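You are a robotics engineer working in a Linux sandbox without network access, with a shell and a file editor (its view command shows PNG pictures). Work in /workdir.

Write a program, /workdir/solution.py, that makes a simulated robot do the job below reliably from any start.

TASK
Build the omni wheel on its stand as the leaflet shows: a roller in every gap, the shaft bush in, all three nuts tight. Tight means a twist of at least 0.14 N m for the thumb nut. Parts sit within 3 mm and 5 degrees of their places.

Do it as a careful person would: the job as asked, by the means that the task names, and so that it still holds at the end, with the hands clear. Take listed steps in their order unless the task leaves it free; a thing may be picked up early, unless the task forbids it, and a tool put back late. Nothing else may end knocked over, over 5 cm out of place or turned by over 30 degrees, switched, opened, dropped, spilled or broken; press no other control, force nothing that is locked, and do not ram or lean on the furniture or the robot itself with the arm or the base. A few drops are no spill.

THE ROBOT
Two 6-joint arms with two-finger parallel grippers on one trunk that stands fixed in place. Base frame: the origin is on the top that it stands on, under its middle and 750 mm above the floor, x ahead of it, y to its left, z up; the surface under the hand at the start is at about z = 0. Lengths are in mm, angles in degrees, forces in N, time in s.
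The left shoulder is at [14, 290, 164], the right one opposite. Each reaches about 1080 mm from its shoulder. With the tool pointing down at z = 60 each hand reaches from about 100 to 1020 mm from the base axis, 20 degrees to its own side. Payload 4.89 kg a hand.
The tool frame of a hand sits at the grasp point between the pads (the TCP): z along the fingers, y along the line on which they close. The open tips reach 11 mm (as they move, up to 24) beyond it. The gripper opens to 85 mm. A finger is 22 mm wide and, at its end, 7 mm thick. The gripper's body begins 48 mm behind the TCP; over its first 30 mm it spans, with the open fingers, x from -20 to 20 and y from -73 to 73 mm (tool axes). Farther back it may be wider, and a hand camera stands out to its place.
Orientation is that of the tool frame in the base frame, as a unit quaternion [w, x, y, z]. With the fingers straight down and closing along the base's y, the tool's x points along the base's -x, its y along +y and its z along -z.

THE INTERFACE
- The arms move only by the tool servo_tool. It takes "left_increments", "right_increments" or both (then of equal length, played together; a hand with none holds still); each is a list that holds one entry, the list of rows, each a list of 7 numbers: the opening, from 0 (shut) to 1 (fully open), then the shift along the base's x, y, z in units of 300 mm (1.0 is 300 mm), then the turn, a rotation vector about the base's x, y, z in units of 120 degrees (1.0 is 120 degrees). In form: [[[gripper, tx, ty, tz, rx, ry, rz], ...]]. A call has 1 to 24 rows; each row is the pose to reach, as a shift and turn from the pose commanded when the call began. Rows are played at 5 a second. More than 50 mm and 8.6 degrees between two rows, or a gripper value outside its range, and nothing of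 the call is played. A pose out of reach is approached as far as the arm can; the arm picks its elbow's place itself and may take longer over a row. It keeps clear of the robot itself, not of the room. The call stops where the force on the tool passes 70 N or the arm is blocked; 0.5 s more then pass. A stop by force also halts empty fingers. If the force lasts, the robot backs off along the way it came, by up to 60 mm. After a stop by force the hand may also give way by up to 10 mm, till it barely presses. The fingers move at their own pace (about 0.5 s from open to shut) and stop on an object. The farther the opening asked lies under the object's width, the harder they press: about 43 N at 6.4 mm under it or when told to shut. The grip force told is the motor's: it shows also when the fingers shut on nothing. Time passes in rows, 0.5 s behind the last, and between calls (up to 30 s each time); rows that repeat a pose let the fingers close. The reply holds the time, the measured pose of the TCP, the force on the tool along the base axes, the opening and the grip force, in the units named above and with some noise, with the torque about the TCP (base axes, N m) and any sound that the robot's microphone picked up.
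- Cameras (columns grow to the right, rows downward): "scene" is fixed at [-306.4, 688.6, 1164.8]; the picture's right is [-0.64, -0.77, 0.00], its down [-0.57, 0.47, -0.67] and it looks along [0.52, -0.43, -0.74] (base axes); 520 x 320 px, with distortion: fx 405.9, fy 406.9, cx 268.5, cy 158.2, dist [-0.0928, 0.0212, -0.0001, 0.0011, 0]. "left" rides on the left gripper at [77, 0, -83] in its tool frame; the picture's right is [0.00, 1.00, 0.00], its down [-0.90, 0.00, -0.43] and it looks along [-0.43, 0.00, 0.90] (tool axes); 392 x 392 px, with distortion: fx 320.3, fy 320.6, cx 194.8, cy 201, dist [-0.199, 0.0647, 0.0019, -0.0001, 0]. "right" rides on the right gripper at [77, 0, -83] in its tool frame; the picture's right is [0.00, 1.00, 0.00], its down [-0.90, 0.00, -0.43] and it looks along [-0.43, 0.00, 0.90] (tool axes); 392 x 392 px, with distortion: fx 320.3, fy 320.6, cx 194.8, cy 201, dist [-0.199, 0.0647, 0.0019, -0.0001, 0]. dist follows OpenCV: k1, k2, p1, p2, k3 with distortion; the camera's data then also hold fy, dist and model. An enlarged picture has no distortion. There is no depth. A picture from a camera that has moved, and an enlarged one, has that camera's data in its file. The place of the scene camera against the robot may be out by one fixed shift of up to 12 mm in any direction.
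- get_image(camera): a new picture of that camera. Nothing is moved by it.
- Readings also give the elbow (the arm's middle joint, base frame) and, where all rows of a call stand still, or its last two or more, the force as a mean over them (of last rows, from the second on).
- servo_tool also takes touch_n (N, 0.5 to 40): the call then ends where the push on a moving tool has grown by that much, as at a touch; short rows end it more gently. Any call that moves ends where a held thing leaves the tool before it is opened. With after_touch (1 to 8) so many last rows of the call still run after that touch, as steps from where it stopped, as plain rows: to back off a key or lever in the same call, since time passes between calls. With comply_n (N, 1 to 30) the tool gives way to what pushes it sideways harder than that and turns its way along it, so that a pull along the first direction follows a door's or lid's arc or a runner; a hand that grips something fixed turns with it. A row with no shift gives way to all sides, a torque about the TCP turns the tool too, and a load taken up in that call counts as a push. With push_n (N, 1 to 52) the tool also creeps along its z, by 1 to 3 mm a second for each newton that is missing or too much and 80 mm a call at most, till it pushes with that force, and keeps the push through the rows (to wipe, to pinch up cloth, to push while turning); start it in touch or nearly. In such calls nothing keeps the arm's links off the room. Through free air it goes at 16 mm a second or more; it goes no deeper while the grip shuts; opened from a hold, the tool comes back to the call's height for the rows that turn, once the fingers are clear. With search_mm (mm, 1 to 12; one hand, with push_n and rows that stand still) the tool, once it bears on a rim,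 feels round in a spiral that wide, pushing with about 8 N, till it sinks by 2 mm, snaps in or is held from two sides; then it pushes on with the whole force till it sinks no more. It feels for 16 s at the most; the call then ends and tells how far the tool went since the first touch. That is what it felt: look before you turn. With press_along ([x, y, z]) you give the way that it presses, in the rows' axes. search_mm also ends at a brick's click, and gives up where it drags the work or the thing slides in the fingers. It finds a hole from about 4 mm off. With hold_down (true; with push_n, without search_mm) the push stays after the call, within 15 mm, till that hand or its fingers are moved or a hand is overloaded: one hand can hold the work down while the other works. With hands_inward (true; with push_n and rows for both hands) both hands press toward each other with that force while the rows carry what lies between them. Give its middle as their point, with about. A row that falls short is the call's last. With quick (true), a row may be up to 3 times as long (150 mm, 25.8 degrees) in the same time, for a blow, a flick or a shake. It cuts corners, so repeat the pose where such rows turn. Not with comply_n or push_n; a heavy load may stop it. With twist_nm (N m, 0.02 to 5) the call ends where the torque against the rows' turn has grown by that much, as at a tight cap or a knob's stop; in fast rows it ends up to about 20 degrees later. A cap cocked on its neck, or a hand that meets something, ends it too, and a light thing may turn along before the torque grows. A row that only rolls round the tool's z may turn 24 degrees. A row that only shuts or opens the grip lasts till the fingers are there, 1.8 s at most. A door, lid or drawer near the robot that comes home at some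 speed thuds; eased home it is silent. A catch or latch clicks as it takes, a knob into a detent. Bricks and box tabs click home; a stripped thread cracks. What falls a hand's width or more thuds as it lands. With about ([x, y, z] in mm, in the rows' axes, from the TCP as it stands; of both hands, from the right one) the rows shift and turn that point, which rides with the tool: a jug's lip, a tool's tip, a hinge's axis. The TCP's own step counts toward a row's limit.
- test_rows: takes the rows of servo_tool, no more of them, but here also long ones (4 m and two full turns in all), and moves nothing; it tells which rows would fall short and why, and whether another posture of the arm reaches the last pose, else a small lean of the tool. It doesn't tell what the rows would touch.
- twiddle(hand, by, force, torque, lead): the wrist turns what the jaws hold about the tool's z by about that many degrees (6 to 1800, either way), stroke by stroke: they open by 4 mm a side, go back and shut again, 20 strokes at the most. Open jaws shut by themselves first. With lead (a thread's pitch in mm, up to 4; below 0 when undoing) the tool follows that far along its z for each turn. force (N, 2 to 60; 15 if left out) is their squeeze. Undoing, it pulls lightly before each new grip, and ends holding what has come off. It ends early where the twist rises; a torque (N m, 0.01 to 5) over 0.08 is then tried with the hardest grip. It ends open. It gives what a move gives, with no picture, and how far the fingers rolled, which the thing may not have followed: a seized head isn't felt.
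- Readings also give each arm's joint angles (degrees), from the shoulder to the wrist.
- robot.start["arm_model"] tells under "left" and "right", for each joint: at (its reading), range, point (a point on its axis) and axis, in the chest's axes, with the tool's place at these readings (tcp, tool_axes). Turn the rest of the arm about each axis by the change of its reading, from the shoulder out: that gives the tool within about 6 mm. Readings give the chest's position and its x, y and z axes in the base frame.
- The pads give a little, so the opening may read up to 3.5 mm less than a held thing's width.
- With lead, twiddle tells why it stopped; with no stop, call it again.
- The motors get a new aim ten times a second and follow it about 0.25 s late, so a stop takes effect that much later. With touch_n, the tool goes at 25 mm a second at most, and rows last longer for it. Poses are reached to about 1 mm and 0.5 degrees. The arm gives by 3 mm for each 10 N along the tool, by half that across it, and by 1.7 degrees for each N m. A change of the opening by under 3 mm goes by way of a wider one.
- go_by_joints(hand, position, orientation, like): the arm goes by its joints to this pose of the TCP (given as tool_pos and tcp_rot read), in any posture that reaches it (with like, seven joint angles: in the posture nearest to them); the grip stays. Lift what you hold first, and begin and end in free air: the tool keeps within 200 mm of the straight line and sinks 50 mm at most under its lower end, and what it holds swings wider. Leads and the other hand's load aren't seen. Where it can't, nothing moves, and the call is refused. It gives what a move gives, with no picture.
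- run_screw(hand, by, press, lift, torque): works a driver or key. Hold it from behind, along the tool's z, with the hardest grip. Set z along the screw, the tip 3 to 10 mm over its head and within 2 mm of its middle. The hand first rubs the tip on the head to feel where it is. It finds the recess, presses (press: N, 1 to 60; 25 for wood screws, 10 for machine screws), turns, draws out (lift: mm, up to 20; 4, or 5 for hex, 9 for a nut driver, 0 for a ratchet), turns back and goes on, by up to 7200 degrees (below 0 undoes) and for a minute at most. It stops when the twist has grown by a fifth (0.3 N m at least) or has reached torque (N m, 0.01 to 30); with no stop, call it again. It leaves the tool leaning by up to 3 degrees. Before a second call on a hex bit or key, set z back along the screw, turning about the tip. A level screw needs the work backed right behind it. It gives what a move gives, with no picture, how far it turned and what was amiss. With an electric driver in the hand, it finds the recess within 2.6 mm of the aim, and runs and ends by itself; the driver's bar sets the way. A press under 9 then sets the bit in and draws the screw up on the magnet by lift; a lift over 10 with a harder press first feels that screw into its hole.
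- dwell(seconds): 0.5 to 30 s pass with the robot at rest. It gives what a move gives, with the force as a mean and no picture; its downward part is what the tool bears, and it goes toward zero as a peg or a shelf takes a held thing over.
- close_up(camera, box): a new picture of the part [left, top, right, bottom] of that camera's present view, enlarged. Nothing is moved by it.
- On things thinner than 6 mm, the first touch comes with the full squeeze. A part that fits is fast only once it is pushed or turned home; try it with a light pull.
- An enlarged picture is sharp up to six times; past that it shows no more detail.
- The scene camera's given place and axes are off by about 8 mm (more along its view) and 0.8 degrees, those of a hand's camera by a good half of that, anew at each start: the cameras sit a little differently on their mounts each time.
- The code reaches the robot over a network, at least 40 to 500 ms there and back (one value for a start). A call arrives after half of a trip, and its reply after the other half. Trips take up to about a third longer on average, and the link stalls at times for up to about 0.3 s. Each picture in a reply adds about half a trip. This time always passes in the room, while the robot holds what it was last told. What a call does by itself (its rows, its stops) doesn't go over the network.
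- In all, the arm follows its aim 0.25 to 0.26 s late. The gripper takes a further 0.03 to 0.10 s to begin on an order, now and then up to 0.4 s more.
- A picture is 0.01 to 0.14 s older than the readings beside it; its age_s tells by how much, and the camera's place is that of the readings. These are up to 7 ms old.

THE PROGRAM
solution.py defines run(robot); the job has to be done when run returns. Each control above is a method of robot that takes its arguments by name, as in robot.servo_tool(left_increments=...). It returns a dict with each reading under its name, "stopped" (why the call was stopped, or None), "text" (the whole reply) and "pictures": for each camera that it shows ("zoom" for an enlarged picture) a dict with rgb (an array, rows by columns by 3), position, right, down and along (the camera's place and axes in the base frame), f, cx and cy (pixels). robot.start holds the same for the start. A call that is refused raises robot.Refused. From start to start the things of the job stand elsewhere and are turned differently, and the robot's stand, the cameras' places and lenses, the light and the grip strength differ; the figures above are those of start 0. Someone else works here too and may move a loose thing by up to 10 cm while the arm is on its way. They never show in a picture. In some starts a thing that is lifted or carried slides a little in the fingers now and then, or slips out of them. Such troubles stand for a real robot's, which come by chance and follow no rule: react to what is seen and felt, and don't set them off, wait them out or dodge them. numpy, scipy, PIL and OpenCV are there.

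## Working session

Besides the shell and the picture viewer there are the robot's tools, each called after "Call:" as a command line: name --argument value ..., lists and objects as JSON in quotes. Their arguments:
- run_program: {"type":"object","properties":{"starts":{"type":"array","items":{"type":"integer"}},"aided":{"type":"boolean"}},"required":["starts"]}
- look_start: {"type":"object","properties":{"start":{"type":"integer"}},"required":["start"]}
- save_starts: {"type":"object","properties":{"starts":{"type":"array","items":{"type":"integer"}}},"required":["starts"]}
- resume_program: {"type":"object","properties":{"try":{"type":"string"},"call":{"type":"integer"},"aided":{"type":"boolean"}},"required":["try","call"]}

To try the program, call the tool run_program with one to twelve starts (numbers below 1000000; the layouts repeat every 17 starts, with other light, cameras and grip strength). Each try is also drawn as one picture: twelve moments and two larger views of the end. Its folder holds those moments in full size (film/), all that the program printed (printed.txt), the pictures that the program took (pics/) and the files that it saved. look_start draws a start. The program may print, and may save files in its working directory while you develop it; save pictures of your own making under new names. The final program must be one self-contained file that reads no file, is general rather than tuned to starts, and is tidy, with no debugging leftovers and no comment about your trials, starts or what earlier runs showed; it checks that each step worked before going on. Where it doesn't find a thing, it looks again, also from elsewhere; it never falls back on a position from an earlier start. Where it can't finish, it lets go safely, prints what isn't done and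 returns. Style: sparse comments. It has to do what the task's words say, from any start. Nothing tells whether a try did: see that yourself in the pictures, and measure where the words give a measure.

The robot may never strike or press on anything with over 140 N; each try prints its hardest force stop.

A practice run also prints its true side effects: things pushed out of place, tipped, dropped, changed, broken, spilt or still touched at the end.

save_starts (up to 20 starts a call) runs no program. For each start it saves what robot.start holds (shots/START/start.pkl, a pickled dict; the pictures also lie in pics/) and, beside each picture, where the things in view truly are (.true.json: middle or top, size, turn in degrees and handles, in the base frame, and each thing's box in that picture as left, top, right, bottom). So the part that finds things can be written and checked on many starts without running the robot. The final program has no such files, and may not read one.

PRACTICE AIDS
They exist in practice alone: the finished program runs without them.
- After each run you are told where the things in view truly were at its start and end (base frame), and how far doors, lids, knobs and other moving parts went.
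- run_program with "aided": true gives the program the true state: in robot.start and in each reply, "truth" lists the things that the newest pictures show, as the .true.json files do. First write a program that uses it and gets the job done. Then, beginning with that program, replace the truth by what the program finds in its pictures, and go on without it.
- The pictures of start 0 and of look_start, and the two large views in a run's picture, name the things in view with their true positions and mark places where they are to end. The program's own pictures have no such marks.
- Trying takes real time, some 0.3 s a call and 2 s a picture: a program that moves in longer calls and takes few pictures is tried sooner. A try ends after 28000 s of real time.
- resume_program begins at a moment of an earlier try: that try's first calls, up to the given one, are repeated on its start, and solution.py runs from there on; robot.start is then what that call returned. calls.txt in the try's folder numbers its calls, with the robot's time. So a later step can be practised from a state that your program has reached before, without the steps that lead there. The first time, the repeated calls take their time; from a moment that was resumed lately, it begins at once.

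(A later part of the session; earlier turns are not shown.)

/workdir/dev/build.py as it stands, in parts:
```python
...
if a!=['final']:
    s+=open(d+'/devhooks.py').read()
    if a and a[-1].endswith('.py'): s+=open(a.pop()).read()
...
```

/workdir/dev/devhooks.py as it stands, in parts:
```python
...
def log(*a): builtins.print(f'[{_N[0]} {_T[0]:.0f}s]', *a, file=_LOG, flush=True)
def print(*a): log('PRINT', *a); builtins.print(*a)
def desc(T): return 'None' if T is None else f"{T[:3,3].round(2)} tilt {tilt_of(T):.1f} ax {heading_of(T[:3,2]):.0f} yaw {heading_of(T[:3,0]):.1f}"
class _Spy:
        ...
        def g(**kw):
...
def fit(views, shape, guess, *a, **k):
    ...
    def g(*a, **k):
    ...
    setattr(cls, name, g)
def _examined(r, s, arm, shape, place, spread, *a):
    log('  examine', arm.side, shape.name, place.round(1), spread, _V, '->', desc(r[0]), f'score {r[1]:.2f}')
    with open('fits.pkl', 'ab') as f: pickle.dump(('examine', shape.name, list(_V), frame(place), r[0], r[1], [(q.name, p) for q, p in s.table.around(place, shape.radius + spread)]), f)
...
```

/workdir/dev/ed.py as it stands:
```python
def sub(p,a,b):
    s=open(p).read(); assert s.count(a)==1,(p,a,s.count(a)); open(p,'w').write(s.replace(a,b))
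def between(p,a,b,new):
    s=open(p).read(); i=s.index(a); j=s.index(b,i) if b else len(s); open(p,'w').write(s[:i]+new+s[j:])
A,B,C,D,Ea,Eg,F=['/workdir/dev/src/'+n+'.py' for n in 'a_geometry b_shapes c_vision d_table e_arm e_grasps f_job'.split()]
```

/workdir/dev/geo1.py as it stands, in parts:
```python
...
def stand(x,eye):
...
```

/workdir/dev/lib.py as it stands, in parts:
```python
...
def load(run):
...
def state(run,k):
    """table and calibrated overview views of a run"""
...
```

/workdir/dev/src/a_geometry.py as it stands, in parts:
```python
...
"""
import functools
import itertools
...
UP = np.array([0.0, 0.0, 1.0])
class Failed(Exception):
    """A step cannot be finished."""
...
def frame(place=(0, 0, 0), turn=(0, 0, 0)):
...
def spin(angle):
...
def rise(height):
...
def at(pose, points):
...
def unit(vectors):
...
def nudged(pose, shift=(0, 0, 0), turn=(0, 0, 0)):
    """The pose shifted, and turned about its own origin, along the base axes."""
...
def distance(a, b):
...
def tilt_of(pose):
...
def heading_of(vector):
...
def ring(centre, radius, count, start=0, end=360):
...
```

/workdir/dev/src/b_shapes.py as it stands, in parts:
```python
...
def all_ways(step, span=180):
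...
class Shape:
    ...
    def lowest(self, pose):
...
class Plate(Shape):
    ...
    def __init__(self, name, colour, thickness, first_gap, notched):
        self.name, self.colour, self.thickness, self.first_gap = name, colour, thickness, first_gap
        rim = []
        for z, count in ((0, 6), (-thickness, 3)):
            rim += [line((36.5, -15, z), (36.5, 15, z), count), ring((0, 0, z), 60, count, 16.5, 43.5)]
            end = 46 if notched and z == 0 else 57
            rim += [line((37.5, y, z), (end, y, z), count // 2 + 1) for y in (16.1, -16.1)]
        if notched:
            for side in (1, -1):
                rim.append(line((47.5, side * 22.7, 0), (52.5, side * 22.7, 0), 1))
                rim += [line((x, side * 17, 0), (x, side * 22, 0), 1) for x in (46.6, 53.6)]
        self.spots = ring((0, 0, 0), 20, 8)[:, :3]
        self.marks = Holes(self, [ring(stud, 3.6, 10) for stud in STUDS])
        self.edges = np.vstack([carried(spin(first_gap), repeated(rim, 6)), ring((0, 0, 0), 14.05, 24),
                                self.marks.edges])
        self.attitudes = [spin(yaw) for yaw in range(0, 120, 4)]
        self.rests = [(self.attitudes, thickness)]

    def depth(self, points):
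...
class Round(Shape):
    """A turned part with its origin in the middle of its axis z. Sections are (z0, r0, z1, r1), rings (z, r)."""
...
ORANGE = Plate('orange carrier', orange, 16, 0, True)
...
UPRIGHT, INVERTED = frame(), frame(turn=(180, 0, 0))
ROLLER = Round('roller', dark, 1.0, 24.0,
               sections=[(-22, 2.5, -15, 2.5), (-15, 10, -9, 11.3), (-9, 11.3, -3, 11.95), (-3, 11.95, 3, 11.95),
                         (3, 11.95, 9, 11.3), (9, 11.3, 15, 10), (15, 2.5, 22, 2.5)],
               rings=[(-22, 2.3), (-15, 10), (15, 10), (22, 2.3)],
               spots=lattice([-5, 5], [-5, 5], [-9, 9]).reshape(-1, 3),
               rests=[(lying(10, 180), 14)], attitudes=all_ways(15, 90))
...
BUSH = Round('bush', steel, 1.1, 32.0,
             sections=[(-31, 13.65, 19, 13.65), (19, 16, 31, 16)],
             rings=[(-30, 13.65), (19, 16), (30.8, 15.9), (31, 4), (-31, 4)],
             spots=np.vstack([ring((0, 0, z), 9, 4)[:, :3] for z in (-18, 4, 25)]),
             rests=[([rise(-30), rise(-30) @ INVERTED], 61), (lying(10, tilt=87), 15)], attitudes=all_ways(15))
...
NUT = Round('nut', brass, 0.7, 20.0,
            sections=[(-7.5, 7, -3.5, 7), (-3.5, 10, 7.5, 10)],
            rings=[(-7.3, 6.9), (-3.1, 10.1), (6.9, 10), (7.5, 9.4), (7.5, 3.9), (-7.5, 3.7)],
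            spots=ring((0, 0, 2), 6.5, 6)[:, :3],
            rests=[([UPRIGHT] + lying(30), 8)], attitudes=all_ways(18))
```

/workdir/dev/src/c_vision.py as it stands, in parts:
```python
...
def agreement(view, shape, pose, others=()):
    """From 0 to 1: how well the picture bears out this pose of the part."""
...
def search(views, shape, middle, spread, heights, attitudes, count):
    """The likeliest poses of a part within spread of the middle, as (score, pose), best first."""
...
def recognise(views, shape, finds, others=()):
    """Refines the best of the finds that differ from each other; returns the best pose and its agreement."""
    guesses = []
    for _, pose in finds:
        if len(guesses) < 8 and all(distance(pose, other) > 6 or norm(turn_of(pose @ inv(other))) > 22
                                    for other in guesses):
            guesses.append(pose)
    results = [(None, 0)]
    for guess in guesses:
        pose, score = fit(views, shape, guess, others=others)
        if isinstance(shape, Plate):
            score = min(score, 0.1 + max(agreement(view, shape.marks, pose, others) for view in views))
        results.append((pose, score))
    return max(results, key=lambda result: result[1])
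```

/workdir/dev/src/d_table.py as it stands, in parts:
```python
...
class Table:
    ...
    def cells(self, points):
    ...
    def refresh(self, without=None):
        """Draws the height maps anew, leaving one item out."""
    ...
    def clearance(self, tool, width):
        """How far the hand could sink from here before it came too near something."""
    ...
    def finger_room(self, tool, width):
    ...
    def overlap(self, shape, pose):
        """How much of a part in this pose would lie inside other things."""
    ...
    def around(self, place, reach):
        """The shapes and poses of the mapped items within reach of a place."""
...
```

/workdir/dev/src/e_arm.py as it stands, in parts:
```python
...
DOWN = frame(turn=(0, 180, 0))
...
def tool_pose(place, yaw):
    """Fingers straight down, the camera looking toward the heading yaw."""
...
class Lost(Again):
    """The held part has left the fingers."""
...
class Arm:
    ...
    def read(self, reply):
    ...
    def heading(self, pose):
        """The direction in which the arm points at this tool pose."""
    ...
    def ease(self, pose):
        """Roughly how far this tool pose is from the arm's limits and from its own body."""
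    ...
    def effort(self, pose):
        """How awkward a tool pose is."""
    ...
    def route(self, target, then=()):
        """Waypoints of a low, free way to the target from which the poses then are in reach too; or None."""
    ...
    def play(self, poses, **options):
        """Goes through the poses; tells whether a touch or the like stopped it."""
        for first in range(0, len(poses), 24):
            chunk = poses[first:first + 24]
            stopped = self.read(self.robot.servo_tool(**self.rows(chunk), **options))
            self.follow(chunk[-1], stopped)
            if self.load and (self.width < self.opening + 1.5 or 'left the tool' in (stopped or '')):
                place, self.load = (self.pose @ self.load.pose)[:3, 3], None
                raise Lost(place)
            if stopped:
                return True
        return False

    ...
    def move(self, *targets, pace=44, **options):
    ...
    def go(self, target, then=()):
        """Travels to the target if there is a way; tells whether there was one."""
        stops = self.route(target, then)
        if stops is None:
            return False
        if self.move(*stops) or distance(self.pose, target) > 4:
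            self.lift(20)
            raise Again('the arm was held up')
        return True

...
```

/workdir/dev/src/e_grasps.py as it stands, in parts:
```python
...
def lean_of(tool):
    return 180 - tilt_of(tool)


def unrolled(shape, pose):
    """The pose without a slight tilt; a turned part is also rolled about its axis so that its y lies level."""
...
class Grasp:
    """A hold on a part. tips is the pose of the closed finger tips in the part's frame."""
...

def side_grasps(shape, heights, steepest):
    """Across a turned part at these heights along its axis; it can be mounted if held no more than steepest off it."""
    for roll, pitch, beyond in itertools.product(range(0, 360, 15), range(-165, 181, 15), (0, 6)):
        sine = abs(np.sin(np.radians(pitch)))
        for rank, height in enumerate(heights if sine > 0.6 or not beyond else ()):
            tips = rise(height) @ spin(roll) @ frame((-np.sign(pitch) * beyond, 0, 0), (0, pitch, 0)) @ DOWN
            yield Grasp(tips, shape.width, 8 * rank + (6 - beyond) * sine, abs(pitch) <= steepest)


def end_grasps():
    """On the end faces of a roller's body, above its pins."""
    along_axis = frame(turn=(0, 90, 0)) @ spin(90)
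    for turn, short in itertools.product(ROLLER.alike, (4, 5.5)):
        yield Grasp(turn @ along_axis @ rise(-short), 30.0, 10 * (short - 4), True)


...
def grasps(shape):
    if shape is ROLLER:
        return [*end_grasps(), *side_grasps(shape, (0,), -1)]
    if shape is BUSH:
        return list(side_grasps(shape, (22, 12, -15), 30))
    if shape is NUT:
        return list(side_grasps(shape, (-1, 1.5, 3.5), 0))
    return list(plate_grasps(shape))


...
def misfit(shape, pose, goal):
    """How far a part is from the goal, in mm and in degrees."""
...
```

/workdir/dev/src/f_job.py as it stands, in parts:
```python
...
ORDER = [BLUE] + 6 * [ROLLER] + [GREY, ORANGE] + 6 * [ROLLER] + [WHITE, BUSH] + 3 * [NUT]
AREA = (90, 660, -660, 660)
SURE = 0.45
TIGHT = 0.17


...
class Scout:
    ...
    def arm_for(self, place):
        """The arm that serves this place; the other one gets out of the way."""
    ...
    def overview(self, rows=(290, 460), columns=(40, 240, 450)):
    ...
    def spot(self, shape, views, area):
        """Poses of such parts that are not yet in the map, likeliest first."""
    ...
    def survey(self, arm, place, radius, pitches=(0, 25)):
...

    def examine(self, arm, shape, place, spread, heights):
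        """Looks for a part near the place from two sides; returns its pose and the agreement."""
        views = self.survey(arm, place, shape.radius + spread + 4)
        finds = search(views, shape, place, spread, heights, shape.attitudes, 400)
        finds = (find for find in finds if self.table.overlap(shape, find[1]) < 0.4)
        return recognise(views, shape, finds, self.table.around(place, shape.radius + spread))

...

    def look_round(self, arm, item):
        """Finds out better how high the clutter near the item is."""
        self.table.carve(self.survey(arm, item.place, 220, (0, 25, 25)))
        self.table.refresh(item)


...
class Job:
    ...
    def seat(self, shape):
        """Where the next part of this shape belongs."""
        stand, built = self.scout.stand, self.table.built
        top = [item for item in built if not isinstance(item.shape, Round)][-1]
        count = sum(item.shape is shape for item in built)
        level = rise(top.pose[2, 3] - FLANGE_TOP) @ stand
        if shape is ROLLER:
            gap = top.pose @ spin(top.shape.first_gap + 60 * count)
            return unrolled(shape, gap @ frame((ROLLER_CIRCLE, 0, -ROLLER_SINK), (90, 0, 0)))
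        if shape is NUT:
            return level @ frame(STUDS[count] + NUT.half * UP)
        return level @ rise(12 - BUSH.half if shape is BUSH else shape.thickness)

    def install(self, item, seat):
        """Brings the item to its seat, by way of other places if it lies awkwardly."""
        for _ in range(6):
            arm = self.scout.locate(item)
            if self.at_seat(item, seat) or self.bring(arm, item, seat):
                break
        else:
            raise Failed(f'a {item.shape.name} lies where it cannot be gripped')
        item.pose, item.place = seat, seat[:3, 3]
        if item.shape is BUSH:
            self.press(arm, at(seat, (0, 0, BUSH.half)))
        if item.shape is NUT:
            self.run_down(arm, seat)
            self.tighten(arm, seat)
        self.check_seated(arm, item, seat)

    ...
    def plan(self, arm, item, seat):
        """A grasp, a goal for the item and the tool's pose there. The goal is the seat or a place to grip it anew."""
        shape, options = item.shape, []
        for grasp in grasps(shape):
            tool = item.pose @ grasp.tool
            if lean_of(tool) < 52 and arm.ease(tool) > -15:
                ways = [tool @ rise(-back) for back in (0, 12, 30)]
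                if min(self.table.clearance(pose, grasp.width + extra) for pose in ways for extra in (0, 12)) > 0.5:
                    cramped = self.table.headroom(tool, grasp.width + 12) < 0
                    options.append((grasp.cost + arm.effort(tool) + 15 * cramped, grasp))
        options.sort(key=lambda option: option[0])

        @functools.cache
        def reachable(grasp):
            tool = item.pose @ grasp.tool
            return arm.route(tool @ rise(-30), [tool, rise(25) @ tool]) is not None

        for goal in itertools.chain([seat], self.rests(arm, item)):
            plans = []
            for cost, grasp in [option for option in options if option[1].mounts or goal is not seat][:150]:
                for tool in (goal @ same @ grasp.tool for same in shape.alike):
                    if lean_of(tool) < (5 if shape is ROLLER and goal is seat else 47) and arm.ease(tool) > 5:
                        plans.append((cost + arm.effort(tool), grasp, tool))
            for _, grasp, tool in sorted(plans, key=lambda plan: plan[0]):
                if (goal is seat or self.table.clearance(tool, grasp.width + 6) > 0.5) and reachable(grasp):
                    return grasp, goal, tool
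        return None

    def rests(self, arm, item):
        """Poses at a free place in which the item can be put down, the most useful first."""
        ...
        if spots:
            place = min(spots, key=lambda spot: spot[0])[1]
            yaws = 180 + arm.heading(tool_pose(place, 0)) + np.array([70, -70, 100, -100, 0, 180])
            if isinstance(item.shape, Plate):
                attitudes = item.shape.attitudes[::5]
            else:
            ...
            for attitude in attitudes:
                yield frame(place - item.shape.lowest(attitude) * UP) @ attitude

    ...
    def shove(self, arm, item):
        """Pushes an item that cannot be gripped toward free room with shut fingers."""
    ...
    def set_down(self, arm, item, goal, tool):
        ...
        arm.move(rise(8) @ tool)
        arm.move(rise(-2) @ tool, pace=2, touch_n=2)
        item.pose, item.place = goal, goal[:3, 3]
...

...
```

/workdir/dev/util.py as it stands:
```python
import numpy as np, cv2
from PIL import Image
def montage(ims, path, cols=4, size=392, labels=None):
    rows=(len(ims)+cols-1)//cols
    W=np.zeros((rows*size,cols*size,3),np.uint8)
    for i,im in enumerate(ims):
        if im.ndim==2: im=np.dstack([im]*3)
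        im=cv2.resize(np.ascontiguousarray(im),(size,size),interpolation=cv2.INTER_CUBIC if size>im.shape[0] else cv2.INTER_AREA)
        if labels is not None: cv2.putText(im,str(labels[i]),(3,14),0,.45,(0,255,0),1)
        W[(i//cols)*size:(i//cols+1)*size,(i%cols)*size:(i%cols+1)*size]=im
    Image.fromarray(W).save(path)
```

```bash
cd /workdir/dev; python3 show.py 018_start18 343 349 355 358 raw; cd ../runs; sed -n '/STEP 20/,$p' 018_start22/log.txt | cut -c1-170 | head -40; echo; sed -n '/STEP 17/,$p' 018_start32/log.txt | cut -c1-170 | head -22
```

```text
[724 1104s] === STEP 20 nut real 1263
[731 1116s]   examine right nut [ 523.5 -268.1    8.9] 10 [727, 731] -> [ 524.42 -267.81   10.48] tilt 87.5 ax -0 yaw -10.2 score 0.84
[732 1116s]   plan REST [ 280.  -220.    17.1] tilt 90.0 ax -95 yaw -94.5 pick [ -0. -15.  -0.] put [-15.   1. -95.] [-23.01   0.    -7.17]
[735 1120s]   fit pick nut [735] [ 524.82 -267.93   10.39] tilt 90.7 ax -0 yaw -179.6 d [ 0.4  -0.12 -0.09] [-0.   0.7 -0.1] score 0.85
[738 1126s]   grip 11.0 -> 17.2 [ 517.62 -267.07   35.19] err [-0.    0.75  1.75] F [-0.9  1.2  3.2]
[742 1132s]   fit measure_load nut [742] [ 280.91 -220.16   36.58] tilt 90.1 ax -94 yaw 153.1 d [ 0.73  0.21 -0.22] [-0.1  0.  -0. ] score 0.73
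[744 1136s]       < servo_tool {'touch_n': 2} stopped in row 5 (right hand): the force on the tool changed by as much as was asked; the commanded pose now l | STOP [280.8
[745 1137s]   grip 28.9 -> 29.3 [ 280.62 -212.67   43.89] err [-0.01  0.45 -0.1 ] F [ 0.3 -0.2 -0.8]
[752 1145s]   examine right nut [ 280.  -220.    17.1] 10 [749, 752] -> [ 279.63 -221.59   17.62] tilt 87.7 ax -96 yaw -129.1 score 0.81
[753 1145s]   plan REST [ 280.  -220.    17.1] tilt 90.0 ax -95 yaw -94.5 pick [ 0.  0. 84.] put [ 0.  0. 85.] [-17.82   0.    -1.  ]
[756 1152s]   fit pick nut [756] [ 279.51 -220.5    17.59] tilt 89.8 ax -95 yaw -96.7 d [-0.12  1.1  -0.03] [-0.2  0.   0.9] score 0.81
[759 1158s]   grip 11.0 -> 19.9 [ 279.82 -219.27   35.79] err [0.19 0.21 0.36] F [0.1 0.5 0.2]
[763 1160s]   fit measure_load nut [763] [ 280.71 -219.58   36.91] tilt 89.9 ax -94 yaw -101.2 d [0.42 0.16 0.09] [-0.1  0.   0.1] score 0.91
[765 1164s]       < servo_tool {'touch_n': 2} stopped in row 7 (right hand): the force on the tool changed by as much as was asked; the commanded pose now l | STOP [280.3
[766 1166s]   grip 31.9 -> 31.6 [ 280.12 -219.47   35.49] err [ 0.25 -0.51 -0.  ] F [-0.1  0.4 -0.6]
[773 1173s]   examine right nut [ 280.  -220.    17.1] 10 [770, 773] -> [ 279.66 -220.65   17.12] tilt 89.3 ax -93 yaw -132.3 score 0.81
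[774 1173s]   plan REST [ 280.  -220.    17.1] tilt 90.0 ax -95 yaw -94.5 pick [ 0.  0. 87.] put [ 0.  0. 85.] [-17.82   0.    -1.  ]
[777 1176s]   fit pick nut [777] [ 279.88 -220.13   17.11] tilt 89.6 ax -93 yaw -94.0 d [ 0.22  0.53 -0.02] [-0.4  0.  -0.1] score 0.83
[780 1182s]   grip 11.0 -> 20.0 [ 280.02 -219.27   35.09] err [ 0.08 -0.13  0.15] F [-0.3 -0.2 -0.9]
[784 1185s]   fit measure_load nut [784] [ 279.8  -220.13   37.65] tilt 89.8 ax -94 yaw -113.2 d [0.31 0.16 0.09] [-0.1  0.  -0. ] score 0.92
[786 1189s]       < servo_tool {'touch_n': 2} stopped in row 7 (right hand): the force on the tool changed by as much as was asked; the commanded pose now l | STOP [279.9
[787 1190s]   grip 32.0 -> 32.3 [ 279.72 -219.77   35.09] err [-0.19 -0.42 -0.  ] F [ 0.3 -0.6  0.2]
[794 1197s]   examine right nut [ 280.  -220.    17.1] 10 [791, 794] -> [ 279.71 -220.99   17.42] tilt 89.6 ax -94 yaw -171.6 score 0.82
[795 1197s]   plan REST [ 280.  -220.    17.1] tilt 90.0 ax -95 yaw -94.5 pick [ 0.  0. 86.] put [ 0.  0. 85.] [-17.82   0.    -1.  ]
[798 1201s]   fit pick nut [798] [ 279.73 -220.53   17.39] tilt 89.7 ax -94 yaw -95.5 d [ 0.02  0.47 -0.03] [-0.3  0.   0. ] score 0.83
[801 1206s]   grip 11.0 -> 19.7 [ 279.92 -219.27   35.19] err [ 0.1   0.23 -0.01] F [0.1 1.  0.2]
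[805 1209s]   fit measure_load nut [805] [ 280.02 -220.14   36.47] tilt 89.8 ax -94 yaw -116.9 d [ 0.18 -0.04 -0.02] [-0.1  0.  -0. ] score 0.91
[807 1213s]       < servo_tool {'touch_n': 2} stopped in row 7 (right hand): the force on the tool changed by as much as was asked; the commanded pose now l | STOP [279.6
[808 1215s]   grip 31.7 -> 31.8 [ 279.42 -218.57   35.39] err [-0.57  0.14 -0.  ] F [-0.5 -1.2 -0.6]
[815 1222s]   examine right nut [ 280.  -220.    17.1] 10 [812, 815] -> [ 279.17 -220.44   17.28] tilt 89.6 ax -94 yaw -160.6 score 0.82
[816 1222s]   plan REST [ 280.  -220.    17.1] tilt 90.0 ax -95 yaw -94.5 pick [ 0.  0. 86.] put [ 0.  0. 85.] [-17.82   0.    -1.  ]
[819 1225s]   fit pick nut [819] [ 279.09 -220.14   17.25] tilt 89.7 ax -94 yaw -95.4 d [-0.08  0.3  -0.03] [-0.3  0.   0. ] score 0.83
[822 1230s]   grip 11.0 -> 20.1 [ 279.02 -219.37   34.89] err [-0.14 -0.2  -0.15] F [-0.1  0.4 -0.5]
[826 1233s]   fit measure_load nut [826] [ 280.24 -219.97   36.94] tilt 89.8 ax -94 yaw -105.1 d [0.01 0.17 0.08] [-0.1  0.  -0. ] score 0.90
[828 1237s]       < servo_tool {'touch_n': 2} stopped in row 7 (right hand): the force on the tool changed by as much as was asked; the commanded pose now l | STOP [279.6
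[829 1238s]   grip 32.1 -> 32.4 [ 280.42 -219.17   34.89] err [ 0.48  0.26 -0.  ] F [ 0.2 -0.3  0.6]
[836 1245s]   examine right nut [ 280.  -220.    17.1] 10 [833, 836] -> [ 279.72 -220.51   17.68] tilt 89.6 ax -94 yaw -168.6 score 0.82
[837 1245s]   plan REST [ 280.  -220.    17.1] tilt 90.0 ax -95 yaw -94.5 pick [ 0.  0. 86.] put [ 0.  0. 85.] [-17.82   0.    -1.  ]
[840 1249s]   fit pick nut [840] [ 279.78 -220.34   17.63] tilt 89.8 ax -94 yaw -96.1 d [ 0.06  0.16 -0.05] [-0.2  0.   0.1] score 0.82
[843 1254s]   grip 11.0 -> 20.1 [ 280.12 -218.57   35.69] err [0.24 0.7  0.23] F [-0.2 -0.1 -0.5]

[506 689s] === STEP 17 bush real 512
[514 698s]   examine right bush [ 536.4 -372.6   21. ] 10 [511, 514] -> [ 547.36 -384.91   15.14] tilt 88.0 ax -0 yaw -30.4 score 0.69
[515 698s]   plan REST [ 280.   -220.     23.51] tilt 90.0 ax -95 yaw -94.5 pick [ 0. -0. -0.] put [  0.   0. -95.] [-16.96   0.   -15.  ]
[518 703s]   fit pick bush [518] [ 547.97 -384.9    15.11] tilt 88.4 ax -0 yaw -0.7 d [ 0.61  0.01 -0.03] [-0.  -1.6  0.1] score 0.82
[521 708s]   grip 23.0 -> 27.0 [ 533.05 -385.45   31.82] err [ 0.07 -0.58 -0.22] F [ 0.6 -0.1  0.8]
[522 710s]   grip 44.0 -> 44.6 [ 533.05 -385.45   31.82] err [ 0.07 -0.58 -0.22] F [ 0.6 -0.6 -0.3]
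[523 711s] PRINT bush: the fingers missed it; trying again
[529 716s]   examine right bush [ 548.  -384.9   15.1] 10 [526, 529] -> [ 547.24 -385.42   15.57] tilt 88.6 ax -1 yaw -14.7 score 0.68
[530 716s]   plan REST [ 280.   -220.     23.51] tilt 90.0 ax -95 yaw -94.5 pick [ 0. -0. -1.] put [  0.   0. -95.] [-16.96   0.   -15.  ]
[533 720s]   fit pick bush [533] [ 547.43 -385.12   15.44] tilt 88.9 ax -0 yaw -1.2 d [ 0.18  0.3  -0.14] [-0.  -1.1  0.1] score 0.80
[536 725s]   grip 23.0 -> 26.8 [ 532.65 -384.85   32.32] err [ 0.19  0.11 -0.07] F [-0.3 -0.1  0.3]
[537 727s]   grip 44.0 -> 43.9 [ 532.65 -384.85   32.22] err [ 0.19  0.11 -0.17] F [-0.3  0.6  0.4]
[538 728s] PRINT bush: the fingers missed it; trying again
[544 733s]   examine right bush [ 547.4 -385.1   15.4] 10 [541, 544] -> [ 548.06 -384.63   14.71] tilt 87.9 ax -1 yaw -16.0 score 0.72
[545 733s]   plan REST [ 280.   -220.     23.51] tilt 90.0 ax -95 yaw -94.5 pick [ 0. -0. -1.] put [  0.   0. -95.] [-16.96   0.   -15.  ]
[548 737s]   fit pick bush [548] [ 548.45 -384.35   14.75] tilt 88.2 ax -1 yaw -0.7 d [0.39 0.28 0.05] [-0.  -1.8  0.1] score 0.82
[551 742s]   grip 23.0 -> 26.8 [ 533.45 -384.55   31.92] err [-0.   -0.34  0.19] F [-0.1  0.1  1.1]
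[552 744s]   grip 44.0 -> 44.2 [ 533.45 -384.55   31.82] err [-0.   -0.34  0.09] F [-0.5  0.1 -0.3]
[553 745s] PRINT bush: the fingers missed it; trying again
[559 750s]   examine right bush [ 548.5 -384.4   14.8] 10 [556, 559] -> [ 547.95 -384.23   14.98] tilt 88.2 ax -1 yaw -22.4 score 0.71
[560 750s]   plan REST [ 280.   -220.     23.51] tilt 90.0 ax -95 yaw -94.5 pick [ 0. -0. -1.] put [  0.   0. -95.] [-16.96   0.   -15.  ]
[563 754s]   fit pick bush [563] [ 548.44 -384.08   14.99] tilt 88.3 ax -1 yaw -1.2 d [0.48 0.15 0.01] [-0.  -1.7  0.1] score 0.82
```

View /tmp/s.png

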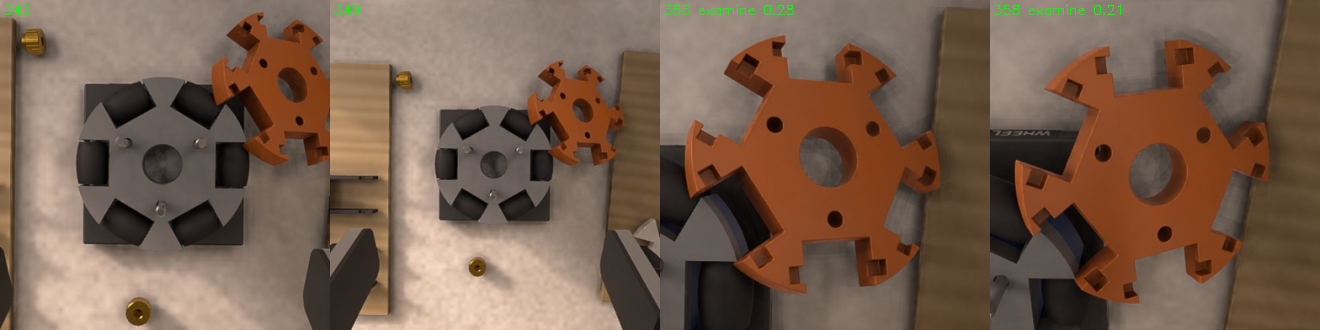

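```bash
cd /workdir/dev; python3 - <<'EOF'
from ed import *
sub(B,"""        self.attitudes = [spin(yaw) for yaw in range(0, 120, 4)]
        self.rests = [(self.attitudes, thickness)]
""","""        self.level = [spin(yaw) for yaw in range(0, 120, 4)]
        self.rests = [(self.level, thickness)]
        self.attitudes = self.level + [tilt @ spin(yaw) for tilt in all_ways(15, 45)[1:] for yaw in range(0, 120, 6)]
""")
between(C,"    results = [(None, 0)]","    return max(results",'''    results = [(None, 0)]
    for guess in guesses:
        if isinstance(shape, Plate):
            guess, _ = fit(views, shape, guess, 5, others=others)
        pose, score = fit(views, shape, guess, others=others)
        if isinstance(shape, Plate):
            score = min(score, 0.1 + max(agreement(view, shape.marks, pose, others) for view in views))
        results.append((pose, score))
''')
between(Eg,"def side_grasps","def end_grasps",'''def side_grasps(shape, heights, mounts):
    """Across a turned part at these heights along its axis; mounts tells from height and pitch if it can be fitted so."""
    levels = np.arange(-shape.half, shape.half, 0.5)
    radii = np.interp(levels, *shape.profile.T)
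    for height, pitch, beyond in itertools.product(heights, range(-165, 181, 15), (0, 3, 6)):
        sine = np.sin(np.radians(abs(pitch)))
        tips = frame((-np.sign(pitch) * beyond, 0, height), (0, pitch, 0)) @ DOWN
        x, _, z = at(inv(tips), np.outer(levels, UP)).T
        between = radii * ((np.abs(x) < 10) & (z < -1.5))
        touched = between > max(0, between.max() - 0.8)
        if touched.sum() > 6 and between.max() > 0.4 * shape.width and (sine > 0.6 or not beyond):
            cost = 3 * max(0, 6 + z[touched].min()) + max(0, 16 - touched.sum()) + 0.5 * abs(height) * sine
            for roll in Round.alike:
                yield Grasp(roll @ tips, 2 * between.max(), cost, mounts(height, abs(pitch)))


''')
between(Eg,"    if shape is ROLLER:\n        return [*end","    return list(plate_grasps",'''    if shape is ROLLER:
        return [*end_grasps(), *side_grasps(shape, (0,), lambda height, pitch: False)]
    if shape is BUSH:
        return list(side_grasps(shape, (22, 0, -15), lambda height, pitch: height > 19 and pitch <= 30))
    if shape is NUT:
        return list(side_grasps(shape, (-1, 1.5), lambda height, pitch: pitch == 0))
''')
between(F,"        for goal in itertools.chain([seat]","            for _, grasp, tool in sorted(plans",'''        def plans(goal):
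            for cost, grasp in options:
                for same in shape.alike if grasp.mounts or goal is not seat else ():
                    tool = goal @ same @ grasp.tool
                    if lean_of(tool) < (5 if shape is ROLLER and goal is seat else 47) and arm.ease(tool) > 5:
                        yield cost + arm.effort(tool), grasp, tool

        for goal in itertools.chain([seat], self.rests(arm, item)):
''')
sub(F,"sorted(plans, key=","sorted(itertools.islice(plans(goal), 700), key=")
sub(Eg,"    return 180 - tilt_of(tool)","    return np.degrees(np.arccos(np.clip(-tool[2, 2], -1, 1)))")
sub(F,"item.shape.attitudes[::5]","item.shape.level[::5]")
sub(F,"yield frame(place - item.shape.lowest(attitude) * UP) @ attitude","yield frame(place + (2.5 - item.shape.lowest(attitude)) * UP) @ attitude")
sub(F,"arm.move(rise(-2) @ tool, pace=2, touch_n=2)","arm.move(rise(-3.5) @ tool, pace=2, touch_n=2)")
sub(Ea,"""                place, self.load = (self.pose @ self.load.pose)[:3, 3], None
                raise Lost(place)""","""                here = np.argmin([distance(self.pose, pose) for pose in poses])
                place, self.load = (poses[max(0, here - 3)] @ self.load.pose)[:3, 3], None
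                raise Lost(place)""")
sub(Ea,"if self.move(*stops) or distance","if self.move(*stops, pace=26 if self.load else 44) or distance")
between(F,"    def examine(","    def look_round",'''    def examine(self, shape, place, spread):
        """Looks for a part near the place from two sides; returns its pose, the agreement and the arm that looked."""
        heights = place[2] + np.arange(-12, 13, 3)
        if spread > NEAR:
            heights = np.arange(8, 122 if norm((place - self.stand[:3, 3])[:2]) < 150 else 62, 4)
            place = np.r_[place[:2], heights.mean()]
        arm = self.arm_for(place)
        views = self.survey(arm, place, shape.radius + spread + 4)
        finds = search(views, shape, place, spread, heights, shape.attitudes, 400)
        finds = (find for find in finds if self.table.overlap(shape, find[1]) < 0.4)
        return *recognise(views, shape, finds, self.table.around(place, shape.radius + spread)), arm

    def guesses(self, item):
        """Places where the item may lie, each with a spread, from its last place to all over the table."""
        if item.pose is not None:
            yield item.pose[:3, 3], NEAR
        if item.place is not None:
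            place = item.place * (1, 1, 0) + 20 * UP
            yield place, 45
            with contextlib.suppress(Again):
                views = self.survey(self.arm_for(place), place, 200)
                for pose in self.spot(item.shape, views, place[:2].repeat(2) + (-160, 160, -160, 160))[:2]:
                    yield pose[:3, 3], 30
        for rows, columns in (((290, 460), (40, 240, 450)), ((210, 370, 520), (10, 160, 340, 520))):
            self.overview(rows, columns)
            for pose in self.spot(item.shape, self.views, AREA)[:4]:
                yield pose[:3, 3], 30
            for place in at(self.stand, ring((0, 0, 0), 60, 4)[:, :3]):
                yield place, 50

    def locate(self, item):
        """Measures the item's pose from near; returns the arm that saw it."""
        self.table.refresh(item)
        for place, spread in self.guesses(item):
            with contextlib.suppress(Again):
                pose, score, arm = self.examine(item.shape, place, spread)
                if spread > NEAR and score > 0.3:
                    pose, score, arm = self.examine(item.shape, pose[:3, 3], NEAR)
                if score > SURE:
                    item.pose, item.place = unrolled(item.shape, pose), pose[:3, 3]
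                    self.table.refresh(item)
                    return arm
        raise Failed(f'no {item.shape.name} was found')

''')
sub(F,"SURE = 0.45\n","SURE = 0.45\nNEAR = 10\n")
sub(F,"f'a {item.shape.name} lies where","f'the {item.shape.name} lies where")
sub(A,"import functools","import contextlib\nimport functools")
sub('devhooks.py',"def _examined(r, s, arm, shape, place, spread, *a):\n    log('  examine', arm.side,","def _examined(r, s, shape, place, spread, *a):\n    log('  examine', r[2].side,")
EOF
cat > t13.py <<'EOF'
from lib import *
t,V,O,st=state('018_start18',9); item=[i for i in t.loose if i.shape is ORANGE][0]; t.refresh(item)
for ns,place,spread,h in (((355,358),(274,43,40),30,np.arange(8,122,4)),((355,358),(274,43,40),10,40+np.arange(-12,13,3)),((297,300),(207.8,157,23.7),10,23.7+np.arange(-12,13,3))):
    t0=time.time(); vs=[V[n] for n in ns]; place=np.array(place,float)
    finds=search(vs,ORANGE,place,spread,h,ORANGE.attitudes,400); t1=time.time()
    finds=(f for f in finds if t.overlap(ORANGE,f[1])<.4)
    p,s=recognise(vs,ORANGE,finds,t.around(place,100)); print(desc(p),s,t1-t0,time.time()-t1)
print([len(grasps(s)) for s in (ROLLER,BUSH,NUT)])
for s in (BUSH,NUT,ROLLER):
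  print(s.name,[(round(180-tilt_of(g.tool)),round(g.width),round(g.cost),int(g.mounts)) for g in grasps(s)[::24] if round(180-tilt_of(g.tool)) in (0,45,90)][-14:])
EOF
python3 t13.py
```

```text
[271.07  44.95  40.95] tilt 29.0 ax 121 yaw 124.0 0.843985703380065 3.1800050735473633 1.3941025733947754
[271.07  44.95  40.95] tilt 29.0 ax 121 yaw 124.0 0.8437363332218499 2.2063984870910645 1.4474658966064453
[209.12 157.27  23.37] tilt 0.4 ax -56 yaw -114.1 0.8513114300017195 2.166646718978882 1.0566396713256836
[1296, 3288, 1848]
bush [(45, 27, 0, 0), (90, 27, 9, 0), (90, 27, 0, 0), (90, 27, 16, 0), (90, 27, 8, 0), (45, 27, 5, 0), (45, 27, 5, 0), (45, 27, 5, 0), (0, 32, 0, 0), (45, 27, 5, 0), (45, 27, 5, 0), (45, 27, 5, 0), (90, 27, 16, 0), (90, 27, 8, 0)]
nut [(45, 20, 0, 0), (90, 20, 9, 0), (90, 20, 0, 0), (90, 20, 10, 0), (90, 20, 1, 0), (45, 20, 16, 0), (45, 20, 4, 0), (45, 20, 1, 0), (0, 20, 10, 1), (45, 20, 16, 0), (45, 20, 4, 0), (45, 20, 1, 0), (90, 20, 10, 0), (90, 20, 1, 0)]
roller [(90, 30, 0, 1), (90, 30, 0, 1), (90, 30, 0, 1), (90, 24, 9, 0), (90, 24, 0, 0), (45, 24, 1, 0), (45, 24, 0, 0), (45, 24, 0, 0), (0, 24, 0, 0), (45, 24, 1, 0), (45, 24, 0, 0), (45, 24, 0, 0), (90, 24, 9, 0), (90, 24, 0, 0)]
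```

```bash
cd /workdir/dev; cat > t14.py <<'EOF'
from lib import *
import sys
class R:
    Refused=KeyError; start=pickle.load(open('../shots/5/start.pkl','rb'))
    def test_rows(s,**k): return {'text':'ok'}
t,V,O,st=state('018_start22',int(sys.argv[1])); job=Job(R()); job.table=job.scout.table=t; job.scout.stand=st['stand']
for a in job.arms: a.table=t
item=[i for i in t.loose if i.shape is ORDER[len(t.built)-1]][0]; S=item.shape; seat=job.seat(S); t.refresh(item)
rng=np.random.default_rng(int(sys.argv[3]) if len(sys.argv)>3 else 0); n=0
while n<int(sys.argv[2]):
    att=[UPRIGHT,INVERTED,0,0,0][rng.integers(5)]
    if np.isscalar(att) or S is ROLLER: att=spin(rng.uniform(0,360))@frame(turn=(0,88 if S is BUSH else 90,0))
    p=np.array([rng.uniform(170,560),rng.uniform(-540,150),0]); pts=at(frame(p)@att,S.skin); h=t.heights[t.cells(pts)]
    if h.max()>12: continue
    n+=1; p[2]=(h-pts[:,2]).max(); item.pose=frame(p)@att; item.place=p; out=[]; d=desc(item.pose); t0=time.time()
    for k in range(5):
        arm=job.arms[int(item.place[1]<st['stand'][1,3]+100)]; arm.aim=arm.pose=tool_pose((400,arm.sign*250,200),0)
        pl=job.plan(arm,item,seat)
        if pl is None: out.append('NONE'); break
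        g,goal,tool=pl; out.append(f"{'seat' if goal is seat else round(tilt_of(goal))}({lean_of(item.pose@g.tool):.0f},{lean_of(tool):.0f},c{g.cost:.0f})")
        if goal is seat: break
        item.pose=unrolled(S,rise(-2.5)@goal); item.place=item.pose[:3,3]
    print(p.round(),round(tilt_of(att)),round(heading_of(att[:3,2])),*out,f'{time.time()-t0:.0f}s')
EOF
(python3 t14.py 20 14 > /tmp/a.txt & python3 t14.py 17 12 > /tmp/b.txt; wait; python3 t14.py 12 10 > /tmp/c.txt); tail -n 20 /tmp/[abc].txt
```

```text
==> /tmp/a.txt <==
[ 186. -529.    9.] 90 97 90(30,30,c4) 90(0,0,c0) 90(0,0,c0) 90(0,0,c0) 90(0,0,c0) 1s
[ 526. -121.    9.] 90 -67 NONE 0s
[535.  23.   9.] 90 -164 NONE 0s
[ 504. -517.    9.] 90 1 90(0,0,c0) 90(0,0,c0) 90(0,0,c0) 90(0,0,c0) 90(0,0,c0) 1s
[ 507. -166.   17.] 90 63 90(15,0,c10) 90(0,0,c0) 90(0,0,c0) 90(0,0,c0) 90(0,0,c0) 1s
[ 335. -520.    9.] 90 108 90(0,0,c0) 90(0,0,c0) 90(0,0,c0) 90(0,0,c0) 90(0,0,c0) 1s
[432. -93.   7.] 0 0 seat(0,0,c3) 0s
[ 410. -275.   15.] 0 0 seat(0,0,c3) 0s
[437. -91.   9.] 90 -7 90(0,0,c0) 90(0,0,c0) 90(0,0,c0) 90(0,0,c0) 90(0,0,c0) 1s
[ 322. -447.    9.] 90 -112 0(45,45,c16) seat(0,0,c3) 1s
[ 291. -205.   17.] 90 -171 90(0,0,c0) 90(0,0,c0) 90(0,0,c0) 90(0,0,c0) 90(0,0,c0) 1s
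[ 534. -293.    9.] 90 -40 NONE 0s
[ 402. -307.   17.] 90 116 NONE 0s
[ 517. -383.   16.] 90 141 0(47,45,c16) seat(0,0,c3) 1s

==> /tmp/b.txt <==
[ 186. -529.   15.] 88 97 90(23,15,c1) 90(0,0,c0) 90(0,0,c0) 90(0,0,c0) 90(0,0,c0) 3s
[ 526. -121.   15.] 88 -67 90(35,30,c7) 0(47,45,c5) seat(0,0,c2) 1s
[ 504. -517.   15.] 88 1 90(2,0,c0) 90(0,0,c0) 90(0,0,c0) 90(0,0,c0) 90(0,0,c0) 3s
[ 507. -166.   22.] 88 63 90(15,0,c0) 0(47,45,c5) seat(0,0,c2) 1s
[ 335. -520.   15.] 88 108 0(45,45,c0) seat(0,0,c2) 1s
[432. -93.  30.] 0 0 seat(0,0,c2) 1s
[ 410. -275.   38.] 0 0 seat(0,0,c2) 1s
[437. -91.  15.] 88 -7 90(2,0,c0) 0(47,45,c5) seat(0,0,c2) 1s
[ 291. -205.   23.] 88 -171 90(2,0,c0) 0(47,45,c5) seat(0,0,c2) 1s
[ 517. -383.   23.] 88 141 0(43,45,c0) seat(0,0,c2) 1s
[495.   3.  15.] 88 30 90(2,0,c0) 0(47,45,c5) seat(0,0,c2) 1s
[ 512. -500.   15.] 88 86 0(45,45,c0) seat(0,0,c2) 1s

==> /tmp/c.txt <==
[ 186. -529.   11.] 90 97 seat(30,0,c0) 0s
[ 526. -121.   11.] 90 -67 seat(15,0,c0) 0s
[535.  23.  11.] 90 -164 90(21,15,c17) seat(0,0,c0) 0s
[ 504. -517.   11.] 90 1 seat(0,0,c0) 0s
[ 507. -166.   19.] 90 63 seat(0,0,c0) 0s
[ 335. -520.   11.] 90 108 seat(0,0,c0) 0s
[559. 137.  11.] 90 138 90(15,0,c9) seat(0,0,c0) 0s
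[517. 104.  11.] 90 175 90(15,0,c9) seat(0,0,c0) 0s
[ 413. -482.   11.] 90 82 seat(0,0,c0) 0s
[263.  65.  23.] 90 -77 seat(45,0,c0) 0s
```

```bash
cd /workdir/dev; cat > t15.py <<'EOF'
import sys; sys.argv=['',sys.argv[1],'0']
exec(open('t14.py').read())
arm=job.arms[1]; arm.aim=arm.pose=tool_pose((400,-250,200),0)
for pl in ((186,-529,9),(437,-91,9),(504,-517,9)):
  item.place=np.array(pl,float); R_=list(job.rests(arm,item))
  for r in R_[1:]:
    pose=unrolled(S,rise(-2.5)@r); out=[]
    for g in grasps(S):
        tool=pose@g.tool
        if lean_of(tool)<46 and abs(lean_of(g.tool)-45)<1:
            out.append((round(g.cost),round(arm.ease(tool)),round(t.finger_room(tool,g.width+12),1),round(min(t.clearance(tool,g.width+e) for e in (0,12)),1), arm.route(tool @ rise(-30), [tool, rise(25) @ tool]) is not None))
    print(desc(pose),str([o for o in out if o[2]>0]).replace('np.float64',''))
EOF
python3 t15.py 20
```

```text
[ 280.  -220.    17.1] tilt 90.0 ax -95 yaw -94.5 [(5, -52, (1.9), (1.3), False), (5, -52, (1.9), (1.3), False), (16, -54, (1.9), (1.3), False), (16, -54, (1.9), (1.3), False)]
[ 280.  -220.    17.1] tilt 90.0 ax 125 yaw 125.5 [(5, 97, (1.9), (1.3), True), (5, 97, (1.9), (1.3), True), (16, 99, (1.9), (1.3), True), (16, 99, (1.9), (1.3), True)]
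[ 280.  -220.    17.1] tilt 90.0 ax -65 yaw -64.5 [(5, 26, (1.9), (1.3), True), (5, 26, (1.9), (1.3), True), (16, 27, (1.9), (1.3), True), (16, 27, (1.9), (1.3), True)]
[ 280.  -220.    17.1] tilt 90.0 ax 95 yaw 95.5 [(5, 174, (1.9), (1.3), True), (5, 174, (1.9), (1.3), True), (16, 175, (1.9), (1.3), True), (16, 175, (1.9), (1.3), True)]
[ 280.  -220.    17.1] tilt 90.0 ax -165 yaw -164.5 [(5, -130, (1.9), (1.3), False), (5, -129, (1.9), (1.3), False), (16, -130, (1.9), (1.3), False), (16, -130, (1.9), (1.3), False)]
[ 280.  -220.    17.1] tilt 90.0 ax 15 yaw 15.5 [(5, 167, (1.9), (1.3), True), (5, -130, (1.9), (1.3), False), (16, 169, (1.9), (1.3), True), (16, -130, (1.9), (1.3), False)]
[ 280.  -200.    17.1] tilt 90.0 ax -91 yaw -90.5 [(5, -41, (1.9), (1.3), False), (5, -41, (1.9), (1.3), False), (16, -40, (1.9), (1.3), False), (16, -40, (1.9), (1.3), False)]
[ 280.  -200.    17.1] tilt 90.0 ax 129 yaw 129.5 [(5, 105, (1.9), (1.3), True), (5, 105, (1.9), (1.3), True), (16, 106, (1.9), (1.3), True), (16, 106, (1.9), (1.3), True)]
[ 280.  -200.    17.1] tilt 90.0 ax -61 yaw -60.5 [(5, 45, (1.9), (1.3), True), (5, 45, (1.9), (1.3), True), (16, 45, (1.9), (1.3), True), (16, 45, (1.9), (1.3), True)]
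[ 280.  -200.    17.1] tilt 90.0 ax 99 yaw 99.5 [(5, 186, (1.9), (1.3), True), (5, 186, (1.9), (0.4), True), (16, 188, (1.9), (1.3), True), (16, 188, (1.9), (0.4), True)]
[ 280.  -200.    17.1] tilt 90.0 ax -161 yaw -160.5 [(5, -130, (1.9), (1.3), False), (5, -122, (1.9), (1.3), False), (16, -130, (1.9), (1.3), False), (16, -124, (1.9), (1.3), False)]
[ 280.  -200.    17.1] tilt 90.0 ax 19 yaw 19.5 [(5, 182, (1.9), (1.3), True), (5, -130, (1.9), (1.3), False), (16, 184, (1.9), (1.3), True), (16, -130, (1.9), (1.3), False)]
[ 280.  -220.    17.1] tilt 90.0 ax -95 yaw -94.5 [(5, -52, (1.9), (1.3), False), (5, -52, (1.9), (1.3), False), (16, -54, (1.9), (1.3), False), (16, -54, (1.9), (1.3), False)]
[ 280.  -220.    17.1] tilt 90.0 ax 125 yaw 125.5 [(5, 97, (1.9), (1.3), True), (5, 97, (1.9), (1.3), True), (16, 99, (1.9), (1.3), True), (16, 99, (1.9), (1.3), True)]
[ 280.  -220.    17.1] tilt 90.0 ax -65 yaw -64.5 [(5, 26, (1.9), (1.3), True), (5, 26, (1.9), (1.3), True), (16, 27, (1.9), (1.3), True), (16, 27, (1.9), (1.3), True)]
[ 280.  -220.    17.1] tilt 90.0 ax 95 yaw 95.5 [(5, 174, (1.9), (1.3), True), (5, 174, (1.9), (1.3), True), (16, 175, (1.9), (1.3), True), (16, 175, (1.9), (1.3), True)]
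[ 280.  -220.    17.1] tilt 90.0 ax -165 yaw -164.5 [(5, -130, (1.9), (1.3), False), (5, -129, (1.9), (1.3), False), (16, -130, (1.9), (1.3), False), (16, -130, (1.9), (1.3), False)]
[ 280.  -220.    17.1] tilt 90.0 ax 15 yaw 15.5 [(5, 167, (1.9), (1.3), True), (5, -130, (1.9), (1.3), False), (16, 169, (1.9), (1.3), True), (16, -130, (1.9), (1.3), False)]
```

```bash
cd /workdir/dev; python3 - <<'EOF'
from ed import *
sub(F,"yaws = 180 + arm.heading(tool_pose(place, 0)) + np.array([70, -70, 100, -100, 0, 180])","yaws = arm.heading(tool_pose(place, 0)) - arm.sign * np.array([50, 10, 90, -40, 130, -80, 180])")
sub(F,"""                yield frame(place + (2.5 - item.shape.lowest(attitude)) * UP) @ attitude
""","""                rest = frame(place + (3 - item.shape.lowest(attitude)) * UP) @ attitude
                if max(misfit(item.shape, item.pose, rest)) > 30:
                    yield rest
""")
sub(F,"for extra in (0, 12)) > 0.5:","for extra in (0, 12)) > -0.3:")
sub(F,"grasp.width + 6) > 0.5)","grasp.width + 6) > 0)")
sub(F,"rise(-3.5) @ tool, pace=2","rise(-4) @ tool, pace=2")
sub('t14.py',"if pl is None: out.append('NONE'); break","""if pl is None:
            def go(target,then): 
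                if arm.route(target,then) is None: return False
                raise StopIteration(then)
            arm.go=go
            try: job.shove(arm,item)
            except Again: out.append('NONE'); break
            except StopIteration as e:
                a,b=e.args[0]; w=unit((b-a)[:3,3]); out.append(f'shove({heading_of(w):.0f},z{a[2,3]-23.8:.0f})'); q=nudged(item.pose,35*w); pts=at(q,S.skin); item.pose=nudged(q,(t.heights[t.cells(pts)]-pts[:,2]).max()*UP); item.place=item.pose[:3,3]; continue""")
EOF
(python3 t14.py 20 24 > /tmp/a.txt & python3 t14.py 17 12 > /tmp/b.txt; wait; python3 t14.py 12 60 1 > /tmp/c.txt); tail -n 30 /tmp/[ab].txt; grep -v '[0-9] seat' /tmp/c.txt
```

```text
==> /tmp/a.txt <==
[ 186. -529.    9.] 90 97 90(30,30,c4) 0(45,45,c5) seat(0,0,c3) 1s
[ 526. -121.    9.] 90 -67 NONE 0s
[535.  23.   9.] 90 -164 NONE 0s
[ 504. -517.    9.] 90 1 90(0,0,c0) 0(45,45,c5) seat(0,0,c3) 1s
[ 507. -166.   17.] 90 63 90(15,0,c10) 90(0,0,c0) 0(45,45,c5) seat(0,0,c3) 1s
[ 335. -520.    9.] 90 108 90(0,0,c0) 0(45,45,c5) seat(0,0,c3) 1s
[432. -93.   7.] 0 0 seat(0,0,c3) 0s
[ 410. -275.   15.] 0 0 seat(0,0,c3) 0s
[437. -91.   9.] 90 -7 90(0,0,c0) 90(0,0,c0) 0(45,45,c5) seat(0,0,c3) 1s
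[ 322. -447.    9.] 90 -112 0(45,45,c5) seat(0,0,c3) 1s
[ 291. -205.   17.] 90 -171 90(0,0,c0) 90(0,0,c0) 0(45,45,c5) seat(0,0,c3) 1s
[ 534. -293.    9.] 90 -40 NONE 0s
[ 402. -307.   17.] 90 116 shove(-90,z17) shove(-90,z17) shove(-90,z17) shove(-90,z17) 90(15,0,c9) 2s
[ 517. -383.   16.] 90 141 0(47,45,c0) seat(0,0,c3) 1s
[495.   3.   9.] 90 30 90(0,0,c0) 90(0,0,c0) 0(45,45,c5) seat(0,0,c3) 1s
[ 512. -500.    9.] 90 86 90(0,0,c0) 0(45,45,c5) seat(0,0,c3) 1s
[ 260. -504.    7.] 180 -90 90(45,45,c16) 0(45,45,c5) seat(0,0,c3) 1s
[ 205. -140.   17.] 90 71 0(47,45,c0) seat(0,0,c3) 1s
[ 211. -106.    9.] 90 131 0(45,45,c5) seat(0,0,c3) 1s
[342. 119.   9.] 90 -26 shove(165,z14) shove(-165,z14) 90(15,0,c10) 0(45,45,c5) seat(0,0,c3) 2s
[ 336. -112.    7.] 0 0 seat(0,0,c10) 0s
[ 540. -223.    9.] 90 -2 90(15,21,c8) 0(45,45,c5) seat(0,0,c3) 1s
[456. -49.   9.] 90 149 90(0,0,c0) 90(0,0,c0) 0(45,45,c5) seat(0,0,c3) 1s
[454. 100.   9.] 90 41 90(0,0,c0) 0(45,45,c5) seat(0,0,c3) 1s

==> /tmp/b.txt <==
[ 186. -529.   15.] 88 97 90(23,21,c0) 0(45,45,c0) seat(0,0,c2) 1s
[ 526. -121.   15.] 88 -67 90(35,41,c7) 0(45,45,c5) seat(0,0,c2) 1s
[ 504. -517.   15.] 88 1 90(2,0,c0) 0(45,45,c0) seat(0,0,c2) 1s
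[ 507. -166.   22.] 88 63 90(15,0,c0) 0(45,45,c5) seat(0,0,c2) 1s
[ 335. -520.   15.] 88 108 0(45,45,c0) seat(0,0,c2) 1s
[432. -93.  30.] 0 0 seat(0,0,c2) 1s
[ 410. -275.   38.] 0 0 seat(0,0,c2) 1s
[437. -91.  15.] 88 -7 90(2,0,c0) 0(45,45,c5) seat(0,0,c2) 1s
[ 291. -205.   23.] 88 -171 90(2,0,c0) 0(45,45,c5) seat(0,0,c2) 1s
[ 517. -383.   23.] 88 141 0(43,45,c0) seat(0,0,c2) 1s
[495.   3.  15.] 88 30 90(2,0,c0) 0(45,45,c5) seat(0,0,c2) 1s
[ 512. -500.   15.] 88 86 0(45,45,c0) seat(0,0,c2) 1s
[552. 124.  11.] 90 175 90(30,30,c0) seat(0,0,c0) 0s
[420.  48.  11.] 90 22 90(0,0,c0) seat(0,0,c0) 0s
[ 442. -451.   11.] 90 -85 90(0,0,c9) seat(30,0,c0) 0s
[334. -81.  20.] 90 135 NONE 0s
[ 253. -448.   11.] 90 176 90(21,15,c2) seat(30,0,c0) 0s
[ 177. -331.   11.] 90 -34 NONE 0s
[ 180. -232.   11.] 90 -86 90(15,15,c0) seat(0,0,c0) 0s
[ 238. -408.   19.] 90 17 90(15,15,c2) seat(30,0,c0) 0s
[543. 118.  11.] 90 162 90(21,21,c2) seat(0,0,c0) 0s
[ 202. -391.   19.] 90 7 90(30,30,c0) seat(30,0,c0) 0s
[ 235. -349.   19.] 90 24 NONE 0s
```

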